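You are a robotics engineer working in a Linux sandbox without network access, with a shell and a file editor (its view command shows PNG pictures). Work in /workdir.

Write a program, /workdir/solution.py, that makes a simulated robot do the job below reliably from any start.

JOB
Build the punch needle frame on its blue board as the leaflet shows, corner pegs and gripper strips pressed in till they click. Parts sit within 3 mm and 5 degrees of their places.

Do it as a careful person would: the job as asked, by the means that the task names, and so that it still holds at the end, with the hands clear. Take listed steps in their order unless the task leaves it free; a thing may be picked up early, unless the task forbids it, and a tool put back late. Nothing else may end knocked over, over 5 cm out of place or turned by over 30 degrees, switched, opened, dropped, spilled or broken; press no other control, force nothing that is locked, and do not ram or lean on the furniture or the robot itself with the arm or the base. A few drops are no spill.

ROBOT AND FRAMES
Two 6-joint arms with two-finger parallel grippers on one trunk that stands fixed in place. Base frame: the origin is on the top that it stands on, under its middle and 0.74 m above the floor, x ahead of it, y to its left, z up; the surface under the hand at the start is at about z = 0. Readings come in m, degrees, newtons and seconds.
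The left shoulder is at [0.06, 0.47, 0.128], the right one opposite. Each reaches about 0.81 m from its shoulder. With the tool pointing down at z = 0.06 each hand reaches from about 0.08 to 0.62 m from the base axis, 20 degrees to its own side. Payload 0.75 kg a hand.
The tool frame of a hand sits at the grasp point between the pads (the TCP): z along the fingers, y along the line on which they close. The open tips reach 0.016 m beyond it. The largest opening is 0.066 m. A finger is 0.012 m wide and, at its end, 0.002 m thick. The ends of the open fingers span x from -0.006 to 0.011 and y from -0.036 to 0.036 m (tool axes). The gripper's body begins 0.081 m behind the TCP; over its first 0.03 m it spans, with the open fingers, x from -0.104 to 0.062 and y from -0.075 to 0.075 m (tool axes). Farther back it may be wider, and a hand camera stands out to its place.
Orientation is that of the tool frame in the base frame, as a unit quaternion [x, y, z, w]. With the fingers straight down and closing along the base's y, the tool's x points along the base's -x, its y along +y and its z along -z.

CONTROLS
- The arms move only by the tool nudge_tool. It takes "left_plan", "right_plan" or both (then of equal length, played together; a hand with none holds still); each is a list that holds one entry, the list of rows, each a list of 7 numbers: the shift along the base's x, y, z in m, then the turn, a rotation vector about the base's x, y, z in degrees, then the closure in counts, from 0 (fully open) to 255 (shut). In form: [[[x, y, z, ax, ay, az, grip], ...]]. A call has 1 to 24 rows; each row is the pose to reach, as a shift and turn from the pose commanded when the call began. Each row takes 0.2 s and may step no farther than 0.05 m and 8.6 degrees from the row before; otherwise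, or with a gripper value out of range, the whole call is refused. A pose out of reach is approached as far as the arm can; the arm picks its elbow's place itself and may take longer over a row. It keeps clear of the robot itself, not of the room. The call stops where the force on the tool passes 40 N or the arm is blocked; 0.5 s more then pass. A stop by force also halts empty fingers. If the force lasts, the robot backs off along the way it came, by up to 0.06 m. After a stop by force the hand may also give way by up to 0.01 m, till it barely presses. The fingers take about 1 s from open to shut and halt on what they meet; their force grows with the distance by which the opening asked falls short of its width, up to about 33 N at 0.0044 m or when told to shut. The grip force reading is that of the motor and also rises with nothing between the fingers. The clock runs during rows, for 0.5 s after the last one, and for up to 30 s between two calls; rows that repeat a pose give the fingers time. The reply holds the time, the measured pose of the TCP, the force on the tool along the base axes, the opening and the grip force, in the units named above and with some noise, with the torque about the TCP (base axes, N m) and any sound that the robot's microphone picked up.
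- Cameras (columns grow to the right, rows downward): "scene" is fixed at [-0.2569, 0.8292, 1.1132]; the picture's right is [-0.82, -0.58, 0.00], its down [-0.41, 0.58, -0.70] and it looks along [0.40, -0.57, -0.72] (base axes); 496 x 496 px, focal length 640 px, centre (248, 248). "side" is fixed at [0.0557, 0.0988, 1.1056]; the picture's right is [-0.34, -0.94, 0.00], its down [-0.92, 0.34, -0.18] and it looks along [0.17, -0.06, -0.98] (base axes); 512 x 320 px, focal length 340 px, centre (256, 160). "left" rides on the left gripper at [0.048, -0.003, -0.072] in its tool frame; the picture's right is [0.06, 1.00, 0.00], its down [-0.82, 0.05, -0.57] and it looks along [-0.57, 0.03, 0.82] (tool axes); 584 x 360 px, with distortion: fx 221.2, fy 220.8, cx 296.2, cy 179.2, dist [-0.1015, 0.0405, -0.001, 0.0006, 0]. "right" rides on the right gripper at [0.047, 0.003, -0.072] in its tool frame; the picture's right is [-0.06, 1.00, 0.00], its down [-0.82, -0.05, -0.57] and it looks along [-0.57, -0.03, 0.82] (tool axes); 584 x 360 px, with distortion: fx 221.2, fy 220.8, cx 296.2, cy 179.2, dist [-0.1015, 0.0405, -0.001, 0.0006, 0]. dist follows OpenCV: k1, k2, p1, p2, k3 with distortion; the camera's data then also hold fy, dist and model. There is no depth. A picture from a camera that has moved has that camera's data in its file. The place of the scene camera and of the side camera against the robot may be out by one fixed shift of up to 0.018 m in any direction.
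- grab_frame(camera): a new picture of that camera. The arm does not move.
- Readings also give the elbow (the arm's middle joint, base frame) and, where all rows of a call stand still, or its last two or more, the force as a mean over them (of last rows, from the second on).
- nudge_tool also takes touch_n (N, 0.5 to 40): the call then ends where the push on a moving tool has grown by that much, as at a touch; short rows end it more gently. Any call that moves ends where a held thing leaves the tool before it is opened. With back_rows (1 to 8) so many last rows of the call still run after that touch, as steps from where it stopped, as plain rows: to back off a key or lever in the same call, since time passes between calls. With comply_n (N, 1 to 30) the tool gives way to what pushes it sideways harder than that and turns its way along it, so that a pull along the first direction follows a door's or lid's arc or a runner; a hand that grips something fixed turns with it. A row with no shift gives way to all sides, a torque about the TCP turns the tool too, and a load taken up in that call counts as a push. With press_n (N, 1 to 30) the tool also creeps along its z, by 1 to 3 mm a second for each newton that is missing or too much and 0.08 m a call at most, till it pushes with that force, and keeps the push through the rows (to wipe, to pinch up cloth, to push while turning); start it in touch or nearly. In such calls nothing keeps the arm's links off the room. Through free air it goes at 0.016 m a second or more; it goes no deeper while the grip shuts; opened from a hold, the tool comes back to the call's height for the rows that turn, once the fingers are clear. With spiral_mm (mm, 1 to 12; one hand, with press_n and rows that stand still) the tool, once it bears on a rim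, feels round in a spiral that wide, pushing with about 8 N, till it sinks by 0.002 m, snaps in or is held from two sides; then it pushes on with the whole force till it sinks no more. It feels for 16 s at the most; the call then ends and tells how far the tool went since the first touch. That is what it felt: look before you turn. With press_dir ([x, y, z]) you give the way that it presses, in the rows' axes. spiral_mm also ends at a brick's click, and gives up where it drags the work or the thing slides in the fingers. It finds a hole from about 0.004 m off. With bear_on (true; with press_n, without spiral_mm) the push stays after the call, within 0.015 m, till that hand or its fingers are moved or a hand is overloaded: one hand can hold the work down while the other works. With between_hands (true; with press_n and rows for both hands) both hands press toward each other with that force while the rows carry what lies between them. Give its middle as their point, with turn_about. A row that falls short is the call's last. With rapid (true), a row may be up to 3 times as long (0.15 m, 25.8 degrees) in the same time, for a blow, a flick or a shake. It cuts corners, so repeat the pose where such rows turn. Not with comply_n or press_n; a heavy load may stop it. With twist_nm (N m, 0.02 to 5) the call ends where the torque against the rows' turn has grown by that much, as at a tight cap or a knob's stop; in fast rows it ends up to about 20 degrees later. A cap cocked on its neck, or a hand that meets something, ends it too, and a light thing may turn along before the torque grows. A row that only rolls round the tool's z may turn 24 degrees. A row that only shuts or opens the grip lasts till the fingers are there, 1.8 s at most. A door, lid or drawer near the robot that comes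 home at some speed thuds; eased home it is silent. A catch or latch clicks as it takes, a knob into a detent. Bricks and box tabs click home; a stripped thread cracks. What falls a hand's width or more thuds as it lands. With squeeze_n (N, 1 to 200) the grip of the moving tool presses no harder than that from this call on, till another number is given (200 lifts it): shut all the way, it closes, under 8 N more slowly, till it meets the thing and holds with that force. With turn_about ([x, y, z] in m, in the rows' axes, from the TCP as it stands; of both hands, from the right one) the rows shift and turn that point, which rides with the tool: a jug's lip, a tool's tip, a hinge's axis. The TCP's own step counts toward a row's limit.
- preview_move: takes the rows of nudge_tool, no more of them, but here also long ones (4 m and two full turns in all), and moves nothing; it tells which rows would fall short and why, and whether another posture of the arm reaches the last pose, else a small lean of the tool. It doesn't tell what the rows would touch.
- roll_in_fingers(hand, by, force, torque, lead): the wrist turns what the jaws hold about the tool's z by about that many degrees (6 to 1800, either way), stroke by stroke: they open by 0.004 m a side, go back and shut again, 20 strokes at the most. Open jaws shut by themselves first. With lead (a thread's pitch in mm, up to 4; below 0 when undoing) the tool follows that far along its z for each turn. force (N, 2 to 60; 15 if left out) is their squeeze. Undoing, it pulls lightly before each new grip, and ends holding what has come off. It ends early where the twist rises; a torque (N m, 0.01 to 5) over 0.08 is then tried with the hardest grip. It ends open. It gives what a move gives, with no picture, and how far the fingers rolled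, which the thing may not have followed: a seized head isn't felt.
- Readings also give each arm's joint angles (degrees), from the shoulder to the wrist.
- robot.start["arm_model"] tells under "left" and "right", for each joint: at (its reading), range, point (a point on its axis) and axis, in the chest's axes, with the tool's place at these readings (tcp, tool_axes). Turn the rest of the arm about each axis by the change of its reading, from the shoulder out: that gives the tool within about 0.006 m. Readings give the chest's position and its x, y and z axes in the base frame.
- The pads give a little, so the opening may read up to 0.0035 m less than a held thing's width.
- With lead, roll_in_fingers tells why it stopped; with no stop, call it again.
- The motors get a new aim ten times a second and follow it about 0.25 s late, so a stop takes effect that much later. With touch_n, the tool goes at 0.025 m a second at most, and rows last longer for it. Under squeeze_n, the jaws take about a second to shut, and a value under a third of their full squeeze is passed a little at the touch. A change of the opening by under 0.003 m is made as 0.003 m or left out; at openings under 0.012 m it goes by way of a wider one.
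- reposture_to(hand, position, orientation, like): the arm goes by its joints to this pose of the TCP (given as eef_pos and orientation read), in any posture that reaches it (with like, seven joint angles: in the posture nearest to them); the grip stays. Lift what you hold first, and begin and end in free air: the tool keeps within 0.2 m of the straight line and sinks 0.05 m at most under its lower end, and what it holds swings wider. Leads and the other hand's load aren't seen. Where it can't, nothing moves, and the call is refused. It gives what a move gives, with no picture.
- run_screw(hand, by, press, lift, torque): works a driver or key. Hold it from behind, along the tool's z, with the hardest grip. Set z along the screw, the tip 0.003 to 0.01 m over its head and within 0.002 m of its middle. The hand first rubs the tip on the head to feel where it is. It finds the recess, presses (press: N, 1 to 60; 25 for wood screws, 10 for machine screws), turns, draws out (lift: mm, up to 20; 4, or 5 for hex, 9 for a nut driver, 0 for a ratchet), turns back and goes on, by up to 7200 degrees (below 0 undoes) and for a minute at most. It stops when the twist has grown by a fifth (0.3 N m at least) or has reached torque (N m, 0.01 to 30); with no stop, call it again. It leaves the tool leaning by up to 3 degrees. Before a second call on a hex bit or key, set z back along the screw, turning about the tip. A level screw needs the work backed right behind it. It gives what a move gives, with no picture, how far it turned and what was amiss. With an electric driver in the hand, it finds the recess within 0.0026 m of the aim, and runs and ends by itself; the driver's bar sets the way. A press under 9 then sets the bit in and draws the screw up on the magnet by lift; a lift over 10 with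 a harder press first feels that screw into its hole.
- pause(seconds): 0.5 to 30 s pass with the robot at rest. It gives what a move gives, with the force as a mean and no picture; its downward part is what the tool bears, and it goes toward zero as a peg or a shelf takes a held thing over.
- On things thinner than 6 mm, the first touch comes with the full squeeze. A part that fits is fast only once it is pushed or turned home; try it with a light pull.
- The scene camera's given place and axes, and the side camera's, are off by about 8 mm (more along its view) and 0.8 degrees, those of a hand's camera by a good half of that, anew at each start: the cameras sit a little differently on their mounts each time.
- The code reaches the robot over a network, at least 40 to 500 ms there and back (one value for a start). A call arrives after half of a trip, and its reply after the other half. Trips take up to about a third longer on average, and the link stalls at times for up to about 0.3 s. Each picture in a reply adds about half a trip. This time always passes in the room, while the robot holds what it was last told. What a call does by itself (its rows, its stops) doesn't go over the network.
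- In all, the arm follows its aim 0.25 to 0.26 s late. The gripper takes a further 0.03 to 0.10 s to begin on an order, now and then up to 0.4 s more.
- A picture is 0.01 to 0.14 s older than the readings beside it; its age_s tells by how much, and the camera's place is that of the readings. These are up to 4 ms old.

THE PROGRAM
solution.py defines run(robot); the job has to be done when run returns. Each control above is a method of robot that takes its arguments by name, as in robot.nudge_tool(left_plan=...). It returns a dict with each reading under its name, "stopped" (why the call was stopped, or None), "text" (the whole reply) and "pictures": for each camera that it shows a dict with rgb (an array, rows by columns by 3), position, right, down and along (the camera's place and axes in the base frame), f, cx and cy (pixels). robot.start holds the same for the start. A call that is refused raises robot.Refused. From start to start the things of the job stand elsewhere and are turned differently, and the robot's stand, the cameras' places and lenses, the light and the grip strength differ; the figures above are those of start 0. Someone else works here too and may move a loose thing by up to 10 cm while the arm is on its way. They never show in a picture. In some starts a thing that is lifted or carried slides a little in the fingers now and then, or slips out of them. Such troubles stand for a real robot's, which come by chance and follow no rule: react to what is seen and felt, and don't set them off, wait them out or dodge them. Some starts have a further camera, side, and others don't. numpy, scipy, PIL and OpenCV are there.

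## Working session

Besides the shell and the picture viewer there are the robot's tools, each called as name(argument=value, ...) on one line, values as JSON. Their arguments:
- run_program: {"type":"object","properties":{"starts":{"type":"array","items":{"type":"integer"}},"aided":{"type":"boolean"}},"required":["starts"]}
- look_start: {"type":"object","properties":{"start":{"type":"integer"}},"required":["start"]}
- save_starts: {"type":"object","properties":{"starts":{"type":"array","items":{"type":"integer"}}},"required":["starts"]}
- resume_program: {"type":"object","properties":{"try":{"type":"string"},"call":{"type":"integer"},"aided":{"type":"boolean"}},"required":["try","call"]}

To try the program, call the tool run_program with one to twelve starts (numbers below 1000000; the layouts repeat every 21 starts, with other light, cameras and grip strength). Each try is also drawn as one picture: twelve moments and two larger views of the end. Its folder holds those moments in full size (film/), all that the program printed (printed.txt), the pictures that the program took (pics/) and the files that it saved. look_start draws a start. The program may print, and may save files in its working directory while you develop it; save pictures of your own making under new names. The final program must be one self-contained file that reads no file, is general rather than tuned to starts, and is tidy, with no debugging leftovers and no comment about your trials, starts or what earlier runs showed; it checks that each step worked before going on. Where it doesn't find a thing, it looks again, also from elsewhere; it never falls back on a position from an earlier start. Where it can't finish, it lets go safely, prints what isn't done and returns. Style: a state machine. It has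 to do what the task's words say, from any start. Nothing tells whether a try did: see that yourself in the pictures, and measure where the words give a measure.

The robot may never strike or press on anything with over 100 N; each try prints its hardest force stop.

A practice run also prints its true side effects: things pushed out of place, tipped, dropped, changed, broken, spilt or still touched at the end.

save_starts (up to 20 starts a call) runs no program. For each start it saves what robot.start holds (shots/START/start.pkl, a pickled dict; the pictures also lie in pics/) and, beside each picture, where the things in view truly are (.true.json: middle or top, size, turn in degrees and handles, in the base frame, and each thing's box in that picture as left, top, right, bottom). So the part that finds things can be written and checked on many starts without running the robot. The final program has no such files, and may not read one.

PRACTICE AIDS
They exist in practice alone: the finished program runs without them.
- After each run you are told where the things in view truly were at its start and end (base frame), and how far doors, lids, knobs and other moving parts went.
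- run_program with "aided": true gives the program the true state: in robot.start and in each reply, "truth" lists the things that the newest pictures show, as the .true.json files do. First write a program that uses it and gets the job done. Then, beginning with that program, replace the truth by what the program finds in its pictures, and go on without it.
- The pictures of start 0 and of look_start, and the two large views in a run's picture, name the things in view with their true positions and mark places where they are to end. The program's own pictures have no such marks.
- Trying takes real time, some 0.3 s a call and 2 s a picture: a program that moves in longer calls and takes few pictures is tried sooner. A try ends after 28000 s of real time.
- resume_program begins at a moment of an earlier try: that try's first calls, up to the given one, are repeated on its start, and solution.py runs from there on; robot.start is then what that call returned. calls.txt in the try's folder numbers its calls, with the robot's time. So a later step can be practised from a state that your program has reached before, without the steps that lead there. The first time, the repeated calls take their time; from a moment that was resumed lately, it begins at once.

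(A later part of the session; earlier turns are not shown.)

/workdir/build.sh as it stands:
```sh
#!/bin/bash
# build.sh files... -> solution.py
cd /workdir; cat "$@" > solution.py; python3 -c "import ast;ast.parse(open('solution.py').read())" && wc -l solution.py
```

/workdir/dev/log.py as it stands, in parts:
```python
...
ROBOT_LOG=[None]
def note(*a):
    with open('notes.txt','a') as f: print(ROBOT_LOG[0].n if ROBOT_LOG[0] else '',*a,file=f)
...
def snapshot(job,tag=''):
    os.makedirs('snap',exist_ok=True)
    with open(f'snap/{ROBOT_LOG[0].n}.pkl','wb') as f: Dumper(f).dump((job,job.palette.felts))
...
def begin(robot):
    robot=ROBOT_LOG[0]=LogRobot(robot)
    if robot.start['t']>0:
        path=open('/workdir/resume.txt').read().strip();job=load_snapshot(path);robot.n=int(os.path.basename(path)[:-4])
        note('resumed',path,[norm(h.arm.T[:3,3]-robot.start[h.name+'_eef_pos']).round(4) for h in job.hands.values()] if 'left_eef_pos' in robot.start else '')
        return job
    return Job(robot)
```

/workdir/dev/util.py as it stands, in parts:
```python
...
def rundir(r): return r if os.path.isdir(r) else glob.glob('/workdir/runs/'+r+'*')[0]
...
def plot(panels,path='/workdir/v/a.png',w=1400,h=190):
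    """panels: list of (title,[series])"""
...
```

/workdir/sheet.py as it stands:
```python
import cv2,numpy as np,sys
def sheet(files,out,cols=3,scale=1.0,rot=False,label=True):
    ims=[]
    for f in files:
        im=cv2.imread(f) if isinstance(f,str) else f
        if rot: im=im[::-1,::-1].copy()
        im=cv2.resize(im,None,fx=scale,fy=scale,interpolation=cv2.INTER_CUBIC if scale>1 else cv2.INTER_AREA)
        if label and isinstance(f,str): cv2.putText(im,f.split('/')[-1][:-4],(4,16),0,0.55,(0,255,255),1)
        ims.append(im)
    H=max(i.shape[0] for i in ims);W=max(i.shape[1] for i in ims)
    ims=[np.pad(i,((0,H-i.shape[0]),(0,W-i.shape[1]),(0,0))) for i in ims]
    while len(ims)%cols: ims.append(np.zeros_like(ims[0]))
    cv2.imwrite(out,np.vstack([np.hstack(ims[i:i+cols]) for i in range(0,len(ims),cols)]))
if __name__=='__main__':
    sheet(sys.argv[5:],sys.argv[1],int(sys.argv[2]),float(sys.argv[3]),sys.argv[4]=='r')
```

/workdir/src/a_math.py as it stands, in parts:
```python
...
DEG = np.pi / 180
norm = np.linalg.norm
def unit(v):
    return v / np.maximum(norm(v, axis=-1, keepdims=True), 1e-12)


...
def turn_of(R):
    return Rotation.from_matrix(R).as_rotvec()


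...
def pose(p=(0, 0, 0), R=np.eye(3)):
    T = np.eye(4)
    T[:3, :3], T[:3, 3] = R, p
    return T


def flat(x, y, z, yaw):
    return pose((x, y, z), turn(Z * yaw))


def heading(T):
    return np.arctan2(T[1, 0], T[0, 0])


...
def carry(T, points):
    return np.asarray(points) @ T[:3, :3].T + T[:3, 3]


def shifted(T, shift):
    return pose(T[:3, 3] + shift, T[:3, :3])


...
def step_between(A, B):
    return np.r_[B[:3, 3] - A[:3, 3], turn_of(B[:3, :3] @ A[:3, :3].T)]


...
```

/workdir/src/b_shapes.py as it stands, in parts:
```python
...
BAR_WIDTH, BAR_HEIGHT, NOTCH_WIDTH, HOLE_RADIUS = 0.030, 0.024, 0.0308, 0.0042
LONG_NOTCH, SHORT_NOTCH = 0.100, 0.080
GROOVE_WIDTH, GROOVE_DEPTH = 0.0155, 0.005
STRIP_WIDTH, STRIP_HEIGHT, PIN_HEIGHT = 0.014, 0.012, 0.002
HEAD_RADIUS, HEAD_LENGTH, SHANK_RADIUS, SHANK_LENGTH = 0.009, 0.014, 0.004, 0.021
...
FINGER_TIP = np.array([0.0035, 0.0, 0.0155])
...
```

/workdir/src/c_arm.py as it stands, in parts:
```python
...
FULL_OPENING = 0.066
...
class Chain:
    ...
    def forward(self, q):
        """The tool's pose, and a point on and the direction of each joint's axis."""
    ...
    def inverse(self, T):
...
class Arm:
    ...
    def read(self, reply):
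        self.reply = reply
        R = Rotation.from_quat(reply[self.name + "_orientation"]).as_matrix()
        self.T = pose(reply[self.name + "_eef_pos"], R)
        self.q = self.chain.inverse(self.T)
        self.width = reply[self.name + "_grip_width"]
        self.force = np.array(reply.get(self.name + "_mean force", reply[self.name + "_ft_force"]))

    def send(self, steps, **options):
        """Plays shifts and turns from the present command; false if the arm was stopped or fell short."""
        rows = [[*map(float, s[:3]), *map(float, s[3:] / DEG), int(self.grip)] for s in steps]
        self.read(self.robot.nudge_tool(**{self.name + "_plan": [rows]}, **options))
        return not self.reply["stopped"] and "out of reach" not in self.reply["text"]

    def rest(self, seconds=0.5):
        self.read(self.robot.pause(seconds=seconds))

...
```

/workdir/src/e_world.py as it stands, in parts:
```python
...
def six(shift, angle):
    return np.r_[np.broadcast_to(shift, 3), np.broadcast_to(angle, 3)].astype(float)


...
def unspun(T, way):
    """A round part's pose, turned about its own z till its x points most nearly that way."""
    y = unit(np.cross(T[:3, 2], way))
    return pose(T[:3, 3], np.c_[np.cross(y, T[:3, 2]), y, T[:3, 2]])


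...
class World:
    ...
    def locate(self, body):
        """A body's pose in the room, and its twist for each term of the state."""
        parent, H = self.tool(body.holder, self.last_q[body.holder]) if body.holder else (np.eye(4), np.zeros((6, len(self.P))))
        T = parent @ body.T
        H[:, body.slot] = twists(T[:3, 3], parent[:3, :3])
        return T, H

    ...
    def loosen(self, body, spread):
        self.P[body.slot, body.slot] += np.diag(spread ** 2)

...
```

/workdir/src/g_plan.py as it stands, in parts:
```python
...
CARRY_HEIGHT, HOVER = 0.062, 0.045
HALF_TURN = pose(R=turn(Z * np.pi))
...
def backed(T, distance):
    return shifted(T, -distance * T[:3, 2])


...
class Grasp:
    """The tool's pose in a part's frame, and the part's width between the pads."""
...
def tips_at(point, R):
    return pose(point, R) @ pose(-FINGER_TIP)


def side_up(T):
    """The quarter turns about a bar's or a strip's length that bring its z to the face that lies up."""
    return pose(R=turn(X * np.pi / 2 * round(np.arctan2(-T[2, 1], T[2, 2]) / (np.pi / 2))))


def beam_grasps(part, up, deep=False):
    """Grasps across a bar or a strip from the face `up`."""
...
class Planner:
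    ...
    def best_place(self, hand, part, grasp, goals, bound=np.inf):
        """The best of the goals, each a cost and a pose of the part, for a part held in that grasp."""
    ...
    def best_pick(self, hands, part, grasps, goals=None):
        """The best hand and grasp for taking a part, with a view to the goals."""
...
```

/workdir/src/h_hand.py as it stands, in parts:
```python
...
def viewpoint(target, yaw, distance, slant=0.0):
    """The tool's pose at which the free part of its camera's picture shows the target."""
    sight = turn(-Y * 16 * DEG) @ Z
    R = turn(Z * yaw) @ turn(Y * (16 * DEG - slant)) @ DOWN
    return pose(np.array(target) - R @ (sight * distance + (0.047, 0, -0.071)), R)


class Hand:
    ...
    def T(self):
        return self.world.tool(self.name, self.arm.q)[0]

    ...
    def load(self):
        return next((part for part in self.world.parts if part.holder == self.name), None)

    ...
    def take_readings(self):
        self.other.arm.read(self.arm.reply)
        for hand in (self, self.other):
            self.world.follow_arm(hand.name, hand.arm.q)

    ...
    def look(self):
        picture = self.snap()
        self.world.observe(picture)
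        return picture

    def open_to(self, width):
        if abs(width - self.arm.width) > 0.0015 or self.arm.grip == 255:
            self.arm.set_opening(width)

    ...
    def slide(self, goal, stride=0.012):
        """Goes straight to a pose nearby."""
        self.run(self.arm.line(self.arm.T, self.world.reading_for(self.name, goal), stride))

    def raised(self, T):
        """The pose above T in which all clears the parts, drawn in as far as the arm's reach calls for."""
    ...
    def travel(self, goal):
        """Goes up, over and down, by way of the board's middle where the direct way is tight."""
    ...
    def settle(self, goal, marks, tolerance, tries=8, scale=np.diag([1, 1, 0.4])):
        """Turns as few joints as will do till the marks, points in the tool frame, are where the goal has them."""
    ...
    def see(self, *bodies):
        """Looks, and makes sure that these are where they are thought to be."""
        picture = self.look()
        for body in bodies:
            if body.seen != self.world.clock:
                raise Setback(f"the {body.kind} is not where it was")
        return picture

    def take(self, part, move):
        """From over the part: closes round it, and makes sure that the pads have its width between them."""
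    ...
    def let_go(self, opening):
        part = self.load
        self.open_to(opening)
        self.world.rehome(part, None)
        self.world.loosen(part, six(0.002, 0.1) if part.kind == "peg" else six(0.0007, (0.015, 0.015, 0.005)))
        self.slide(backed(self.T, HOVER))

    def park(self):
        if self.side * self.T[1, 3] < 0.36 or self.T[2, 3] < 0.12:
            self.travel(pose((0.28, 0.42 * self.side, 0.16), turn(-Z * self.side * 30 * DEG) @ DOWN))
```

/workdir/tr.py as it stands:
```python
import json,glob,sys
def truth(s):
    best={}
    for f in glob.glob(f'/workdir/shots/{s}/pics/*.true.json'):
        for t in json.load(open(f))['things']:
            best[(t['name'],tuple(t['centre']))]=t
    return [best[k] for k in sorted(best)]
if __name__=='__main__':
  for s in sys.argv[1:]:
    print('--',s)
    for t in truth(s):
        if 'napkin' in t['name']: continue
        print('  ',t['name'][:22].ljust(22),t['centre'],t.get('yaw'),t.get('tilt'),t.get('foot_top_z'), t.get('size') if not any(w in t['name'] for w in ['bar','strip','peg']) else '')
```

View /workdir/v/a.png

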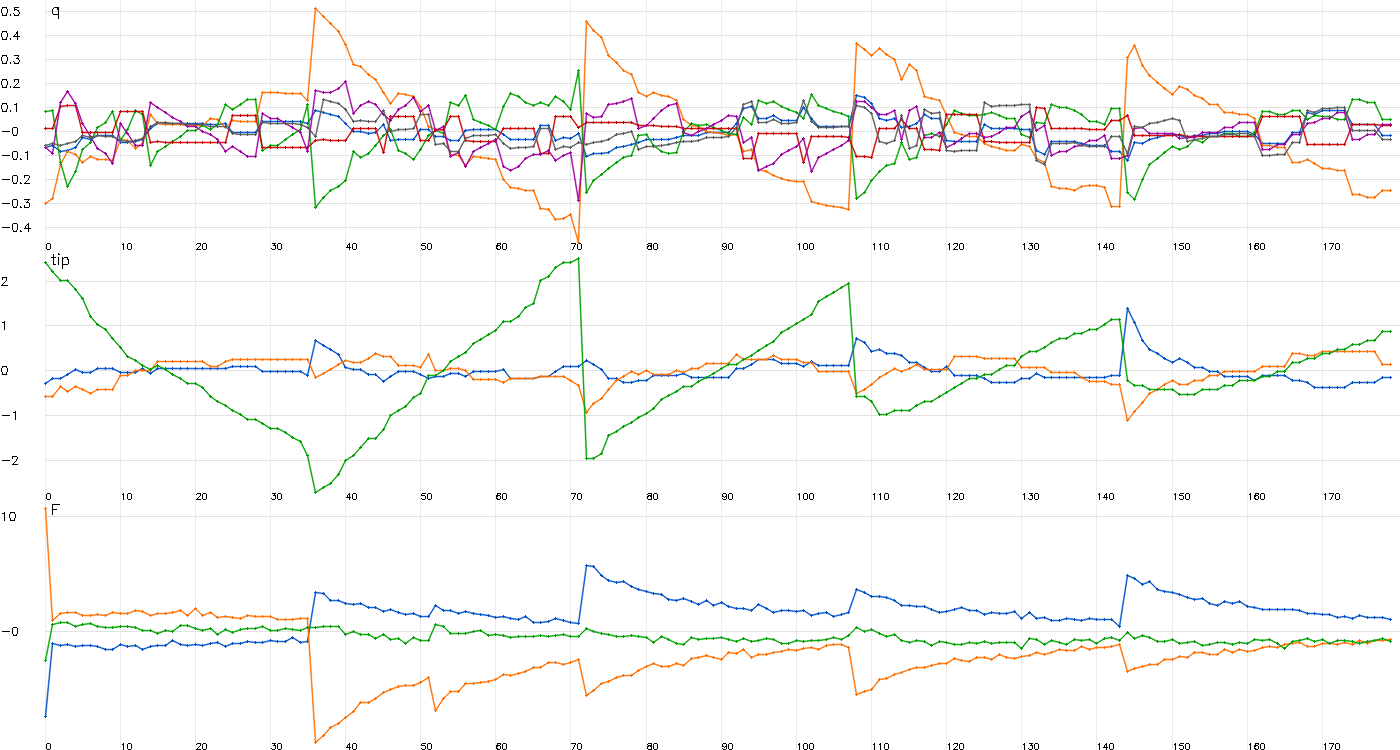

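```bash
cd /workdir; cat > dev/e4.py <<'E'
def run(robot):
    job=begin(robot);W=job.world;L=job.hands['left'];a=L.arm;out=[];rb=a.robot
    L.slide(shifted(L.T,Z*.04));a.rest(20)
    tang=unit(np.cross(Z,a.T[:3,3]-a.chain.shoulder));rad=np.cross(tang,Z)
    def go(k,d,n,hold,**kw):
        a.send([np.r_[d*(i+1)/n,0,0,0] for i in range(n)]+[np.r_[d,0,0,0]]*hold,**kw);out.append((k,d,a.q,a.T,a.force,a.reply['t']))
        a.rest();out.append((k,d*0,a.q,a.T,a.force,a.reply['t']))
    for k,(n,hold,kw) in enumerate(((1,0,{}),(1,1,{}),(1,4,{}),(1,10,{}),(8,0,{}),(8,4,{}),(1,0,dict(touch_n=30)))):
        for s in (1,1,1,-1,-1,-1,-1,-1,-1,1): go(k,tang*.001*s,n,hold,**kw)
    pickle.dump(out,open('id.pkl','wb'))
E
./build.sh src/*.py dev/log.py dev/e4.py
cat > dev/t11.py <<'E'
from util import *
O=pickle.load(open(rundir(sys.argv[1])+'/id.pkl','rb'));k=np.array([o[0] for o in O]);q=np.array([o[2] for o in O])*180/np.pi
p=np.array([(o[3]@[.0035,0,.04,1])[:3] for o in O])*1e3;F=np.array([o[4] for o in O]);c=np.cumsum([o[1] for o in O],0)*1e3
r=p[0]-[60,470,0];r[2]=0;r/=np.linalg.norm(r);B=np.array([r,np.cross([0,0,1],r),[0,0,1]]);p=(p-p[0])@B.T;c=c@B.T;F=F@B.T
plot([('q1,q2,q4',list((q-q[0])[:,[1,2,4]].T))]+[(n,[c[:,i],p[:,i]]) for i,n in enumerate(('radial','tangential','z'))]+[('F r,t,z',list(F.T))],h=190)
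E
```

```text
1605 solution.py
```

resume_program(try="runs/017_start30", call=324)

```text
start 30: the program ran to its end; ended at 704 s after 142 calls; force stops 0; side effects: frame peg is still touched; picture: runs/024_start30/film.png
truly, at the start (base frame, m): long frame bar middle [0.195, 0.379, 0.02], turned -100.0 degrees; short frame bar middle [0.307, 0.385, 0.02], turned -90.0 degrees; short frame bar middle [0.382, 0.385, 0.02], turned -90.0 degrees; long gripper strip middle [0.177, -0.134, 0.015], turned -141.0 degrees; long gripper strip middle [0.275, -0.14, 0.015], turned -90.0 degrees; short gripper strip middle [0.096, 0.024, 0.007], turned 117.0 degrees; short gripper strip middle [0.416, -0.123, 0.015], turned -51.0 degrees; corner peg middle [0.215, -0.225, 0.017], turned 97.0 degrees; corner peg middle [0.146, -0.29, 0.009], turned -49.0 degrees; corner peg middle [0.317, -0.225, 0.017], turned -120.0 degrees; corner peg middle [0.435, -0.257, 0.017], turned -135.0 degrees; long frame bar middle [0.401, 0.094, 0.02], turned 100.0 degrees; frame kit board middle [0.317, 0.105, 0.016], turned -90.0 degrees; frame leaflet middle [0.611, 0.11, 0.133], turned -97.0 degrees; cream napkin middle [0.327, -0.442, 0.022], its own corners [[0.408, -0.372, 0.001], [0.369, -0.493, 0.001], [0.342, -0.557, 0.001], [0.297, -0.387, 0.045]], 24% lying open
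truly, at the end (base frame, m): long frame bar middle [0.216, 0.122, 0.02], turned -90.0 degrees; short frame bar middle [0.297, 0.223, 0.02], turned -179.0 degrees; short frame bar middle [0.295, 0.023, 0.02], turned -179.0 degrees; long gripper strip middle [0.177, -0.134, 0.015], turned -141.0 degrees; long gripper strip middle [0.275, -0.14, 0.015], turned -90.0 degrees; short gripper strip middle [0.096, 0.024, 0.007], turned 117.0 degrees; short gripper strip middle [0.416, -0.123, 0.015], turned -51.0 degrees; corner peg middle [0.366, 0.011, 0.088], turned 76.0 degrees; corner peg middle [0.146, -0.29, 0.009], turned -49.0 degrees; corner peg middle [0.322, -0.22, 0.017], turned -29.0 degrees; corner peg middle [0.44, -0.254, 0.017], turned -45.0 degrees; long frame bar middle [0.376, 0.124, 0.02], turned 90.0 degrees; frame kit board middle [0.317, 0.105, 0.016], turned -90.0 degrees; cream napkin middle [0.327, -0.442, 0.022], its own corners [[0.408, -0.372, 0.001], [0.369, -0.493, 0.001], [0.342, -0.557, 0.001], [0.297, -0.387, 0.045]], 24% lying open; frame leaflet middle [0.611, 0.11, 0.133], turned -97.0 degrees
```

```bash
cd /workdir/dev; python3 t11.py 024
```

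```text
(no output)
```

View /workdir/v/a.png

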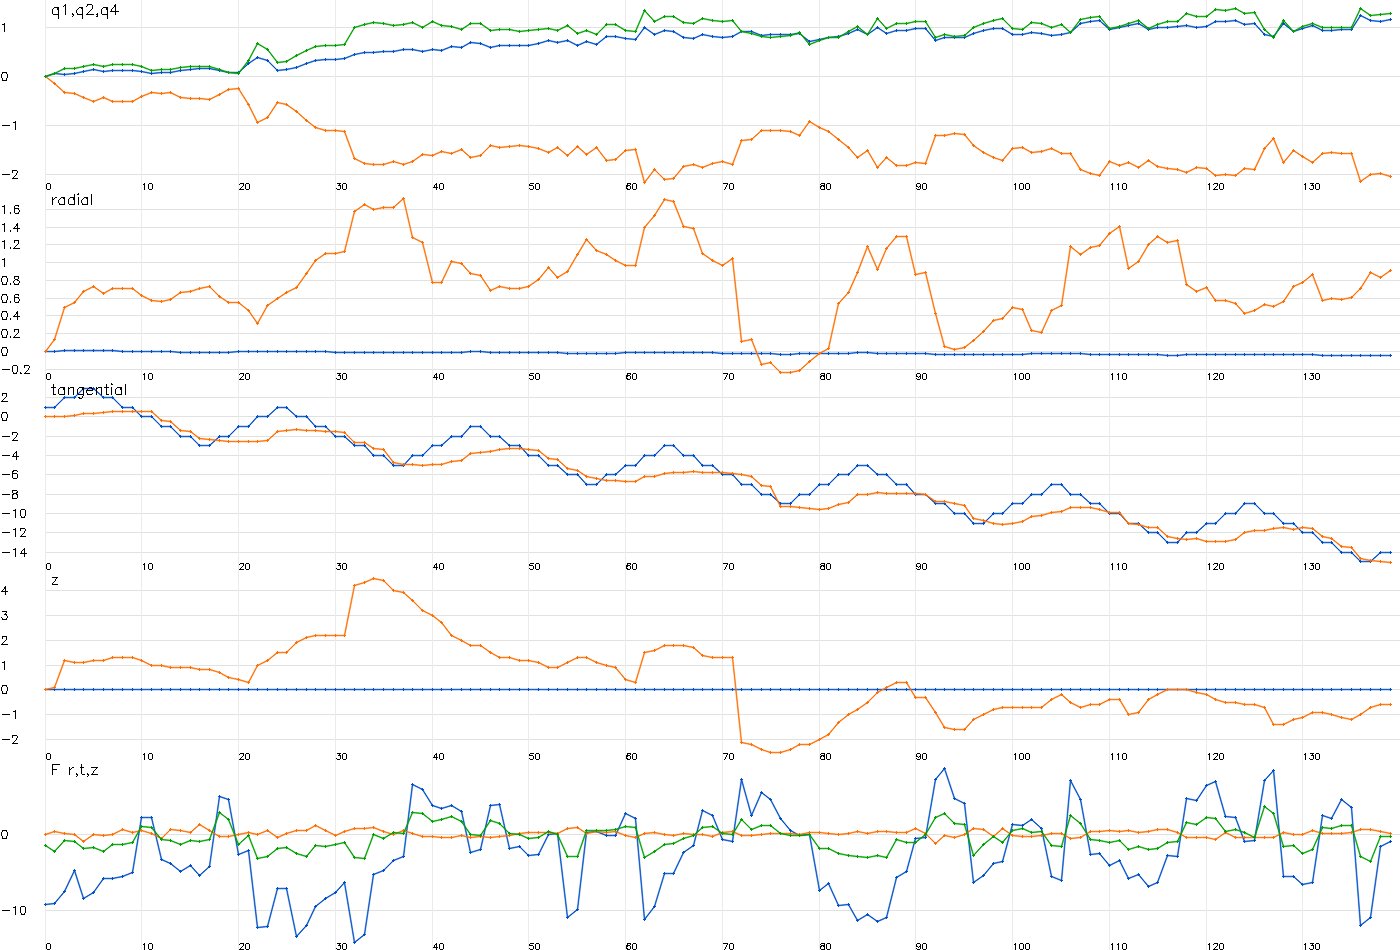

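```bash
cd /workdir; cat > dev/e3.py <<'E'
def rel(T): return np.r_[T[:3,3]*1e3,turn_of(T[:3,:3])/DEG]
def fetch(job,part,goals,hands=('left',),deep=False):
    m=job.planner.best_pick(hands,part,beam_grasps(part,side_up(part.T),deep),goals);h=job.hands[m.hand]
    note('pick',m.cost,m.opening,rel(m.grasp.tool))
    h.other.park();h.open_to(FULL_OPENING);h.travel(backed(part.T@m.grasp.tool,HOVER));h.see(part)
    h.take(part,m);note('held',h.arm.width,h.arm.reply[h.name+'_finger_force'],rel(part.T@m.grasp.tool))
    h.slide(h.raised(h.T));h.look();note('held',rel(part.T@m.grasp.tool))
    return h,m
def arc(h,point):
    _,p,ax=h.arm.chain.forward(h.arm.q);return np.cross(ax[1],point-p[1])
def peck(h,aim,marks,tol,state,scale=np.eye(3),depth=.004):
    """aim(up): tool pose"""
    h.slide(aim(.005),.006);h.look();state('low')
    d=arc(h,carry(aim(0),marks).mean(0));up=d/d[2]
    S=np.array([[1,0,0],[0,1,0],[-up[0],-up[1],.15]])@scale
    n=ROBOT_LOG[0].n;w=h.settle(shifted(aim(0),up*.0035),marks,tol,tries=10,scale=S);state(f'settled {w*1e3:.2f} {ROBOT_LOG[0].n-n}')
    z=lambda:(carry(h.T,marks)-carry(aim(0),marks))[:,2].mean()
    q0=h.arm.q.copy();a=h.arm;want=(z()+depth)/-d[2]
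    for k in range(3):
        o=a.chain.forward(a.command)[0];e=np.eye(6)[1]
        ch=(want+a.play[1]-(a.command-a.q)[1]) if k==0 else .45*DEG
        a.send([step_between(o,a.chain.forward(a.command+e*ch*(i+1)/4)[0]) for i in range(4)]);a.command=a.command+e*ch;a.way=a.way*(1-e)+e;h.take_readings();state(f'  sink {k}')
        if z()<-.0022: break
    lead=np.clip(a.command-a.q,-a.play,a.play);h.look();state('  seen')
    return z()<-.0022
def press(h,n,state,**kw):
    t=h.arm.reply['t'];h.arm.send([np.zeros(6)]*kw.pop('rows',10),press_n=n,**kw);h.take_readings();h.arm.command=h.arm.q;h.arm.way=np.zeros(6);state(f'press {n} {h.arm.reply["t"]-t:.1f}s')
    return h.arm.reply.get('heard')
def run(robot):
    job=begin(robot);W=job.world;site=job.site;L,R=job.hands['left'],job.hands['right']
    part=L.load;bars=sorted(W.parts[2:4],key=lambda b:b.T[1,3])
    bar=bars[0];sx=np.sign(bar.T[0,0])
    seat=lambda:bar.T@pose((sx*SHORT_NOTCH,0,BAR_HEIGHT/2));way=L.T[:3,0]
    aim=lambda up:unspun(seat(),way)@pose(Z*(up+SHANK_LENGTH))@inverse(unspun(part.T,X))
    state=lambda tag:note(tag,'tip',carry(inverse(seat())@W.locate(part)[0],-Z*SHANK_LENGTH)*1e3,'F',L.arm.force.round(0),'inhand',part.T[:3,3]*1e3,L.arm.width)
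    for k in range(6):
        L.slide(aim(.018),.006);L.look()
        if peck(L,aim,carry(part.T,[-Z*SHANK_LENGTH]),.0005,state): break
    snapshot(job)
    for n in (5,8,11,14,17):
        if press(L,n,state): break
    L.look();state('seen');L.let_go(.03);L.look();state('free');snapshot(job)
    part=W.parts[7];seat=lambda:bar.T@pose(Z*(BAR_HEIGHT/2+STRIP_HEIGHT/2));goals=[(0,seat()),(0,seat()@HALF_TURN)]
    h,m=fetch(job,part,goals);pl=job.planner.best_place('left',part,Grasp(inverse(part.T),.014),goals);spin=inverse(seat())@pl.goal
    aim=lambda up:seat()@pose(Z*up)@spin@inverse(part.T)
    state=lambda tag:note(tag,rel(inverse(seat())@W.locate(part)[0]@inverse(spin)),'F',L.arm.force.round(0),'inhand',rel(part.T@m.grasp.tool),L.arm.width)
    L.travel(aim(.02));L.look();snapshot(job)
    for k in range(5):
        if k: L.slide(aim(.018),.006);L.look()
        if peck(L,aim,carry(part.T,[X*.055,-X*.055]),.0005,state): break
    snapshot(job)
    for n in (5,8,11,14,17,22):
        if press(L,n,state): break
    L.look();state('seen');L.let_go(.026);L.look();state('free');snapshot(job)
E
./build.sh src/*.py dev/log.py dev/e3.py
```

```text
1649 solution.py
```

resume_program(try="runs/017_start30", call=324)

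```text
start 30: the program ran to its end; ended at 565 s after 69 calls; force stops 0; side effects: none; picture: runs/025_start30/film.png
truly, at the start (base frame, m): long frame bar middle [0.195, 0.379, 0.02], turned -100.0 degrees; short frame bar middle [0.307, 0.385, 0.02], turned -90.0 degrees; short frame bar middle [0.382, 0.385, 0.02], turned -90.0 degrees; long gripper strip middle [0.177, -0.134, 0.015], turned -141.0 degrees; long gripper strip middle [0.275, -0.14, 0.015], turned -90.0 degrees; short gripper strip middle [0.096, 0.024, 0.007], turned 117.0 degrees; short gripper strip middle [0.416, -0.123, 0.015], turned -51.0 degrees; corner peg middle [0.215, -0.225, 0.017], turned 97.0 degrees; corner peg middle [0.146, -0.29, 0.009], turned -49.0 degrees; corner peg middle [0.317, -0.225, 0.017], turned -120.0 degrees; corner peg middle [0.435, -0.257, 0.017], turned -135.0 degrees; long frame bar middle [0.401, 0.094, 0.02], turned 100.0 degrees; frame kit board middle [0.317, 0.105, 0.016], turned -90.0 degrees; frame leaflet middle [0.611, 0.11, 0.133], turned -97.0 degrees; cream napkin middle [0.327, -0.442, 0.022], its own corners [[0.408, -0.372, 0.001], [0.369, -0.493, 0.001], [0.342, -0.557, 0.001], [0.297, -0.387, 0.045]], 24% lying open
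truly, at the end (base frame, m): long frame bar middle [0.217, 0.122, 0.02], turned -90.0 degrees; short frame bar middle [0.296, 0.223, 0.02], turned -179.0 degrees; short frame bar middle [0.298, 0.023, 0.02], turned -179.0 degrees; long gripper strip middle [0.177, -0.134, 0.015], turned -141.0 degrees; long gripper strip middle [0.275, -0.14, 0.015], turned -90.0 degrees; short gripper strip middle [0.298, 0.024, 0.036], turned -179.0 degrees; short gripper strip middle [0.416, -0.123, 0.015], turned -51.0 degrees; corner peg middle [0.377, 0.025, 0.029], turned 77.0 degrees; corner peg middle [0.146, -0.29, 0.009], turned -49.0 degrees; corner peg middle [0.324, -0.216, 0.017], turned -30.0 degrees; corner peg middle [0.443, -0.251, 0.017], turned -45.0 degrees; long frame bar middle [0.377, 0.125, 0.02], turned 91.0 degrees; frame kit board middle [0.317, 0.105, 0.016], turned -90.0 degrees; cream napkin middle [0.327, -0.442, 0.022], its own corners [[0.408, -0.372, 0.001], [0.369, -0.493, 0.001], [0.342, -0.557, 0.001], [0.297, -0.387, 0.045]], 24% lying open; frame leaflet middle [0.611, 0.11, 0.133], turned -97.0 degrees
```

```bash
cd /workdir/dev; cat ../runs/025*/notes.txt | cut -c1-200
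```

```text
324 resumed /workdir/runs/017_start30/snap/324.pkl [np.float64(0.0002), np.float64(0.0002)]
327   look l 9h:0.86 0:1.00 4:0.92 1:0.73 2:1.00 3:0.89
330   look l 9h:0.93 0:1.00 1:0.45 4:0.94 3:0.93 2:1.00
330 low tip [ 1.63 -0.11  5.54] F [  8. -12.   0.] inhand [ 2.96  0.04 18.52] 0.0162
331 settled 0.44 1 tip [ 0.75 -0.31  4.1 ] F [  8. -12.   1.] inhand [ 2.96  0.04 18.52] 0.0162
332   sink 0 tip [0.01 0.49 0.35] F [-3.  4.  4.] inhand [ 2.96  0.04 18.52] 0.0162
333   sink 1 tip [-0.09  0.1  -0.34] F [-3.  2.  6.] inhand [ 2.96  0.04 18.52] 0.0162
334   sink 2 tip [-0.42  1.1  -5.81] F [ 1. -3.  4.] inhand [ 2.96  0.04 18.52] 0.0162
336   look l 0:1.00 4:0.93 2:0.99 3:0.92
336   seen tip [ 0.    1.36 -6.12] F [ 2. -4.  5.] inhand [ 2.96  0.04 18.5 ] 0.0162
337 press 5 3.1s tip [-0.21  0.08 -9.93] F [ 3. -5.  6.] inhand [ 2.96  0.04 18.5 ] 0.0162
338 press 8 2.7s tip [ -0.22   0.31 -14.42] F [ 2. -4.  9.] inhand [ 2.96  0.04 18.5 ] 0.0162
339   ! nudge_tool {'heard': 'snap'}
339 press 11 2.7s tip [ -0.46   0.41 -20.24] F [ 3. -6. 11.] inhand [ 2.96  0.04 18.5 ] 0.0162
341   look l 0:1.00 4:0.65 2:1.00 3:0.85
341 seen tip [  0.14   0.83 -20.37] F [ 2. -6. 15.] inhand [ 2.97  0.04 18.49] 0.0162
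345   look l 0:1.00 4:0.99 1:0.75 2:0.96 3:0.98 9:1.00
345 free tip [ -0.08   0.44 -21.71] F [-3.  5. -3.] inhand [384.41  23.7   31.22] 0.0302
345 pick 1.3661111111111082 0.032 [-46.5   0.   16.5 180.   -0.    0. ]
350   look l 0:0.94 6:0.99 1:0.89 8:0.95 5:0.98 4:1.00 12:1.00 10:0.97
354   look l 0:1.00 6:0.94 4:0.98 8:0.94 5:0.97
363 held 0.0125 28.0 [-1.05  0.   -0.82  0.    0.02  0.  ]
366   look l 0:1.00 6:1.00 1:0.98 4:0.98 5:1.00 8h:1.00
366 held [-1.45  0.13 -0.58  0.14 -0.01  0.32]
369   look l 8h:1.00 0:1.00 4:1.00 2:1.00 9:1.00
372   look l 8h:1.00 0:1.00 4:1.00 9:1.00
372 low [0.48 1.77 2.64 0.15 0.2  0.33] F [ 1. -2.  2.] inhand [-1.42  0.16 -0.45  0.46 -0.12  0.41] 0.0129
378 settled 0.27 6 [ 0.24 -0.39  3.16  0.06  0.18 -0.17] F [ 3. -5. -1.] inhand [-1.42  0.16 -0.45  0.46 -0.12  0.41] 0.0129
379   sink 0 [ 0.15  0.56 -2.53  0.64  0.42  0.32] F [ 0. -0.  4.] inhand [-1.42  0.16 -0.45  0.46 -0.12  0.41] 0.0129
381   look l 8h:1.00 0:1.00 4:1.00 9:1.00
381   seen [ 0.51  0.81 -2.86  0.55  0.36  0.26] F [-0. -1.  4.] inhand [-1.4   0.16 -0.44  0.38 -0.24  0.38] 0.0129
382 press 5 3.1s [ 0.2   0.46 -3.1   0.7   0.29  0.19] F [ 1. -1.  8.] inhand [-1.4   0.16 -0.44  0.38 -0.24  0.38] 0.0129
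383 press 8 2.7s [ 0.32  0.32 -3.38  0.59  0.28  0.09] F [ 1. -2.  9.] inhand [-1.4   0.16 -0.44  0.38 -0.24  0.38] 0.0129
384 press 11 2.7s [ 0.58  0.14 -4.34  0.36  0.16  0.  ] F [ 1. -2. 13.] inhand [-1.4   0.16 -0.44  0.38 -0.24  0.38] 0.0129
385 press 14 2.7s [ 0.72  0.11 -4.52  0.25  0.04 -0.1 ] F [ 1. -2. 15.] inhand [-1.4   0.16 -0.44  0.38 -0.24  0.38] 0.0129
386 press 17 2.8s [ 0.95 -0.15 -4.48  0.02  0.03 -0.09] F [ 0. -1. 18.] inhand [-1.4   0.16 -0.44  0.38 -0.24  0.38] 0.0129
387 press 22 2.7s [ 1.25 -0.44 -4.83 -0.32 -0.21 -0.05] F [-0. -0. 23.] inhand [-1.4   0.16 -0.44  0.38 -0.24  0.38] 0.0129
389   look l 8h:0.98 0:1.00 4:1.00 9:0.90
389 seen [ 1.49  0.07 -5.02 -0.59 -0.25 -0.1 ] F [-1.  1. 24.] inhand [-1.39  0.17 -0.41  0.45 -0.27  0.43] 0.0129
393   look l 0:1.00 4:0.98 2:1.00 9:0.89 8:1.00
393 free [ 1.05  0.91 -5.23 -0.63 -0.48 -0.08] F [-0.  1. -4.] inhand [351.73  24.22  49.66  -1.13 179.57  -0.91] 0.0259
```

```bash
cd /workdir/dev; export OMP_NUM_THREADS=1; python3 lk.py 025 345 381 389 393 -s 2 -c 70,0,500,260
```

```text
(no output)
```

View /workdir/v/a.png

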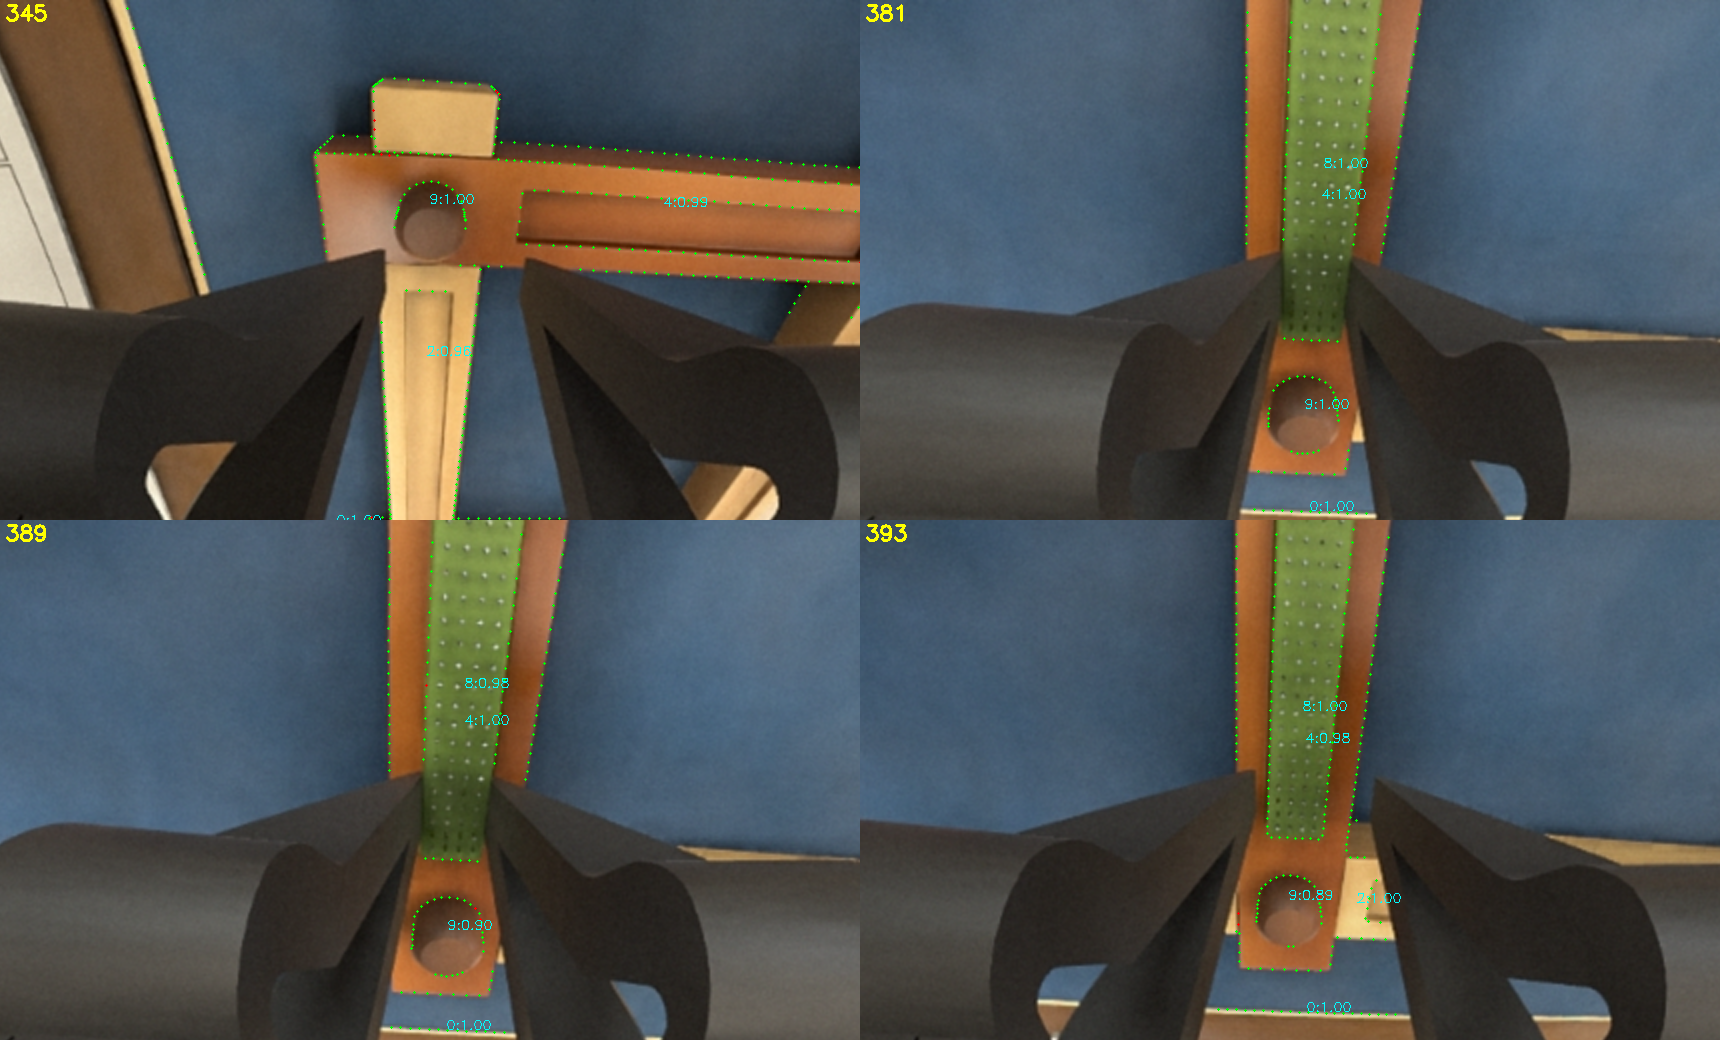

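```bash
cd /workdir; python3 - <<'E'
s=open('dev/e3.py').read();s=s[:s.index('def run(')]
open('dev/x.py','w').write(s)
open('dev/e5.py','w').write('''
def run(robot):
    job=begin(robot);W=job.world;L,R=job.hands['left'],job.hands['right'];part=W.parts[7];bar=W.parts[3]
    L.open_to(0);top=lambda up:tips_at(carry(bar.T,Z*(BAR_HEIGHT/2+up)),flat(0,0,0,heading(L.T))[:3,:3]@np.diag([1,-1,-1]))
    state=lambda tag:note(tag,'tip',carry(inverse(bar.T)@L.T,FINGER_TIP)*1e3-(0,0,12),'F',L.arm.force.round(0),'strip',rel(inverse(bar.T)@part.T))
    L.slide(top(.04));L.look();L.slide(top(.02));L.look();L.settle(top(.016),FINGER_TIP[None],.001,tries=4);state('over')
    for n in (4,8,12,16,20,24,28,30):
        if press(L,n,state): break
    L.slide(top(.04));L.look();state('up');L.open_to(.066)
    for yaw in (-60,120):
        L.travel(viewpoint(part.T[:3,3],yaw*DEG,.14,(-45 if yaw==120 else 55)*DEG));W.loosen(part,six((.0005,.0005,.003),(.01,.02,.005)));L.look();state('side')
''')
E
./build.sh src/*.py dev/log.py dev/x.py dev/e5.py;  echo /workdir/runs/025_start30/snap/393.pkl > resume.txt
```

```text
1634 solution.py
```

resume_program(try="runs/025_start30", call=393)

```text
start 30: the program crashed; ended at 606 s after 24 calls; force stops 0; side effects: none; picture: runs/026_start30/film.png
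truly, at the start (base frame, m): long frame bar middle [0.195, 0.379, 0.02], turned -100.0 degrees; short frame bar middle [0.307, 0.385, 0.02], turned -90.0 degrees; short frame bar middle [0.382, 0.385, 0.02], turned -90.0 degrees; long gripper strip middle [0.177, -0.134, 0.015], turned -141.0 degrees; long gripper strip middle [0.275, -0.14, 0.015], turned -90.0 degrees; short gripper strip middle [0.096, 0.024, 0.007], turned 117.0 degrees; short gripper strip middle [0.416, -0.123, 0.015], turned -51.0 degrees; corner peg middle [0.215, -0.225, 0.017], turned 97.0 degrees; corner peg middle [0.146, -0.29, 0.009], turned -49.0 degrees; corner peg middle [0.317, -0.225, 0.017], turned -120.0 degrees; corner peg middle [0.435, -0.257, 0.017], turned -135.0 degrees; long frame bar middle [0.401, 0.094, 0.02], turned 100.0 degrees; frame kit board middle [0.317, 0.105, 0.016], turned -90.0 degrees; frame leaflet middle [0.611, 0.11, 0.133], turned -97.0 degrees; cream napkin middle [0.327, -0.442, 0.022], its own corners [[0.408, -0.372, 0.001], [0.369, -0.493, 0.001], [0.342, -0.557, 0.001], [0.297, -0.387, 0.045]], 24% lying open
truly, at the end (base frame, m): long frame bar middle [0.217, 0.121, 0.02], turned -89.0 degrees; short frame bar middle [0.296, 0.222, 0.02], turned -179.0 degrees; short frame bar middle [0.298, 0.023, 0.02], turned -179.0 degrees; long gripper strip middle [0.177, -0.134, 0.015], turned -141.0 degrees; long gripper strip middle [0.275, -0.14, 0.015], turned -90.0 degrees; short gripper strip middle [0.298, 0.023, 0.035], turned -179.0 degrees; short gripper strip middle [0.416, -0.123, 0.015], turned -51.0 degrees; corner peg middle [0.378, 0.023, 0.029], turned 77.0 degrees; corner peg middle [0.146, -0.29, 0.009], turned -49.0 degrees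; corner peg middle [0.325, -0.215, 0.017], turned -30.0 degrees; corner peg middle [0.444, -0.25, 0.017], turned -45.0 degrees; long frame bar middle [0.377, 0.123, 0.02], turned 91.0 degrees; frame kit board middle [0.317, 0.105, 0.016], turned -90.0 degrees; cream napkin middle [0.327, -0.442, 0.022], its own corners [[0.408, -0.372, 0.001], [0.369, -0.493, 0.001], [0.342, -0.557, 0.001], [0.297, -0.387, 0.045]], 24% lying open; frame leaflet middle [0.611, 0.11, 0.133], turned -97.0 degrees
Traceback (most recent call last):
  File "solution.py", line 1634, in run
    L.travel(viewpoint(part.T[:3,3],yaw*DEG,.14,(-45 if yaw==120 else 55)*DEG));W.loosen(part,six((.0005,.0005,.003),(.01,.02,.005)));L.look();state('side')
    ~~~~~~~~^^^^^^^^^^^^^^^^^^^^^^^^^^^^^^^^^^^^^^^^^^^^^^^^^^^^^^^^^^^^^^^^^^^
  File "solution.py", line 1449, in travel
    self.run(arm.line(arm.T, reading(start), 0.02) + route[1:] + arm.line(reading(end), reading(goal), 0.02))
    ~~~~~~~~^^^^^^^^^^^^^^^^^^^^^^^^^^^^^^^^^^^^^^^^^^^^^^^^^^^^^^^^^^^^^^^^^^^^^^^^^^^^^^^^^^^^^^^^^^^^^^^^^
  File "solution.py", line 1411, in run
    raise Setback(f"the {self.name} arm was stopped: {self.arm.reply['stopped']}")
<run_path>.Setback: the left arm was stopped: None
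```

```bash
cd /workdir/dev; cat ../runs/026*/notes.txt | cut -c1-200
```

```text
393 resumed /workdir/runs/025_start30/snap/393.pkl [np.float64(0.0002), np.float64(0.0003)]
397   look l 4:0.97 6:1.00 3:1.00 9:0.73 8:0.98
400   look l 4:0.99 6:1.00 9:0.69 8:1.00
404 over tip [-1.42 -1.38 16.77] F [-4.  9. -0.] strip [   1.17    0.16   12.33    0.58   -1.23 -179.81]
405 press 4 2.7s tip [-0.2  -3.79 11.51] F [-1.  2.  6.] strip [   1.17    0.16   12.33    0.58   -1.23 -179.81]
406 press 8 2.7s tip [ 0.27 -4.57 11.47] F [ 0. -0. 10.] strip [   1.17    0.16   12.33    0.58   -1.23 -179.81]
407 press 12 2.7s tip [ 0.42 -4.93 11.4 ] F [ 1. -1. 14.] strip [   1.17    0.16   12.33    0.58   -1.23 -179.81]
408 press 16 2.7s tip [ 0.56 -5.29 11.35] F [ 0. -1. 18.] strip [   1.17    0.16   12.33    0.58   -1.23 -179.81]
409   ! nudge_tool {'heard': 'snap'}
409 press 20 2.8s tip [ 0.65 -5.62 10.53] F [-1.  0. 21.] strip [   1.17    0.16   12.33    0.58   -1.23 -179.81]
412   look l 4:1.00 6:0.95 8:1.00
412 up tip [-2.16  6.49 17.97] F [-2.  3. -3.] strip [   1.17    0.13   12.17    0.85   -1.23 -179.85]
416   look l 0:0.86 4:0.93 1:0.86 5:1.00 7:1.00 2:0.91 10:0.84 11:0.85 8:0.98
416 side tip [-12.07  23.21  31.99] F [ 3. -6. -2.] strip [   0.56   -0.01   14.04    0.14   -1.65 -179.83]
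```

```bash
cd /workdir
sed -i 's/^GROOVE_WIDTH, GROOVE_DEPTH = 0.0155, 0.005/GROOVE_WIDTH, GROOVE_DEPTH = 0.0155, 0.004/' src/b_shapes.py; cd dev; cat layouts.py; python3 layouts.py; cat ../tr.py
```

```text
from util import *
ims=[]
for s in range(21):
    im=np.full((330,720,3),255,np.uint8)
    P=lambda x,y:(int(360-y*560),int(330-(x-.0)*560))
    for t in sorted(truth(s),key=lambda t:'board' not in t['name']):
        n=t['name'];c=t['centre'];yaw=np.radians(t.get('yaw',0) or 0)
        if 'board' in n: h=(.145,.43);col=(240,210,180);yaw=0
        elif 'long frame' in n:h=(.13,.015);col=(60,190,230)
        elif 'short frame' in n:h=(.11,.015);col=(20,110,220)
        elif 'long grip' in n:h=(.075,.007);col=(0,0,255)
        elif 'short grip' in n:h=(.055,.007);col=(0,170,0)
        elif 'peg' in n:h=(.017,.008);col=(0,0,0)
        else: continue
        R=np.array([[np.cos(yaw),-np.sin(yaw)],[np.sin(yaw),np.cos(yaw)]])
        pts=[P(*(c[:2]+R@(np.array(h)*k))) for k in((1,1),(1,-1),(-1,-1),(-1,1))]
        cv2.fillPoly(im,[np.array(pts)],col)
        if 'board' in n: cv2.rectangle(im,P(c[0]-.12,c[1]-.37),P(c[0]+.094,c[1]-.4),(100,100,100),1)
    for y in(.47,-.47): cv2.circle(im,P(.06,y),int(.58*560),(200,200,200),1);cv2.circle(im,P(.06,y),56,(200,200,200),1)
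    cv2.putText(im,str(s),(340,320),0,1,(0,0,0),2)
    ims.append(cv2.resize(im,None,fx=.7,fy=.7,interpolation=cv2.INTER_AREA))
sheet(ims,'/workdir/v/a.png',3)
import json,glob,sys
def truth(s):
    best={}
    for f in glob.glob(f'/workdir/shots/{s}/pics/*.true.json'):
        for t in json.load(open(f))['things']:
            best[(t['name'],tuple(t['centre']))]=t
    return [best[k] for k in sorted(best)]
if __name__=='__main__':
  for s in sys.argv[1:]:
    print('--',s)
    for t in truth(s):
        if 'napkin' in t['name']: continue
        print('  ',t['name'][:22].ljust(22),t['centre'],t.get('yaw'),t.get('tilt'),t.get('foot_top_z'), t.get('size') if not any(w in t['name'] for w in ['bar','strip','peg']) else '')
```

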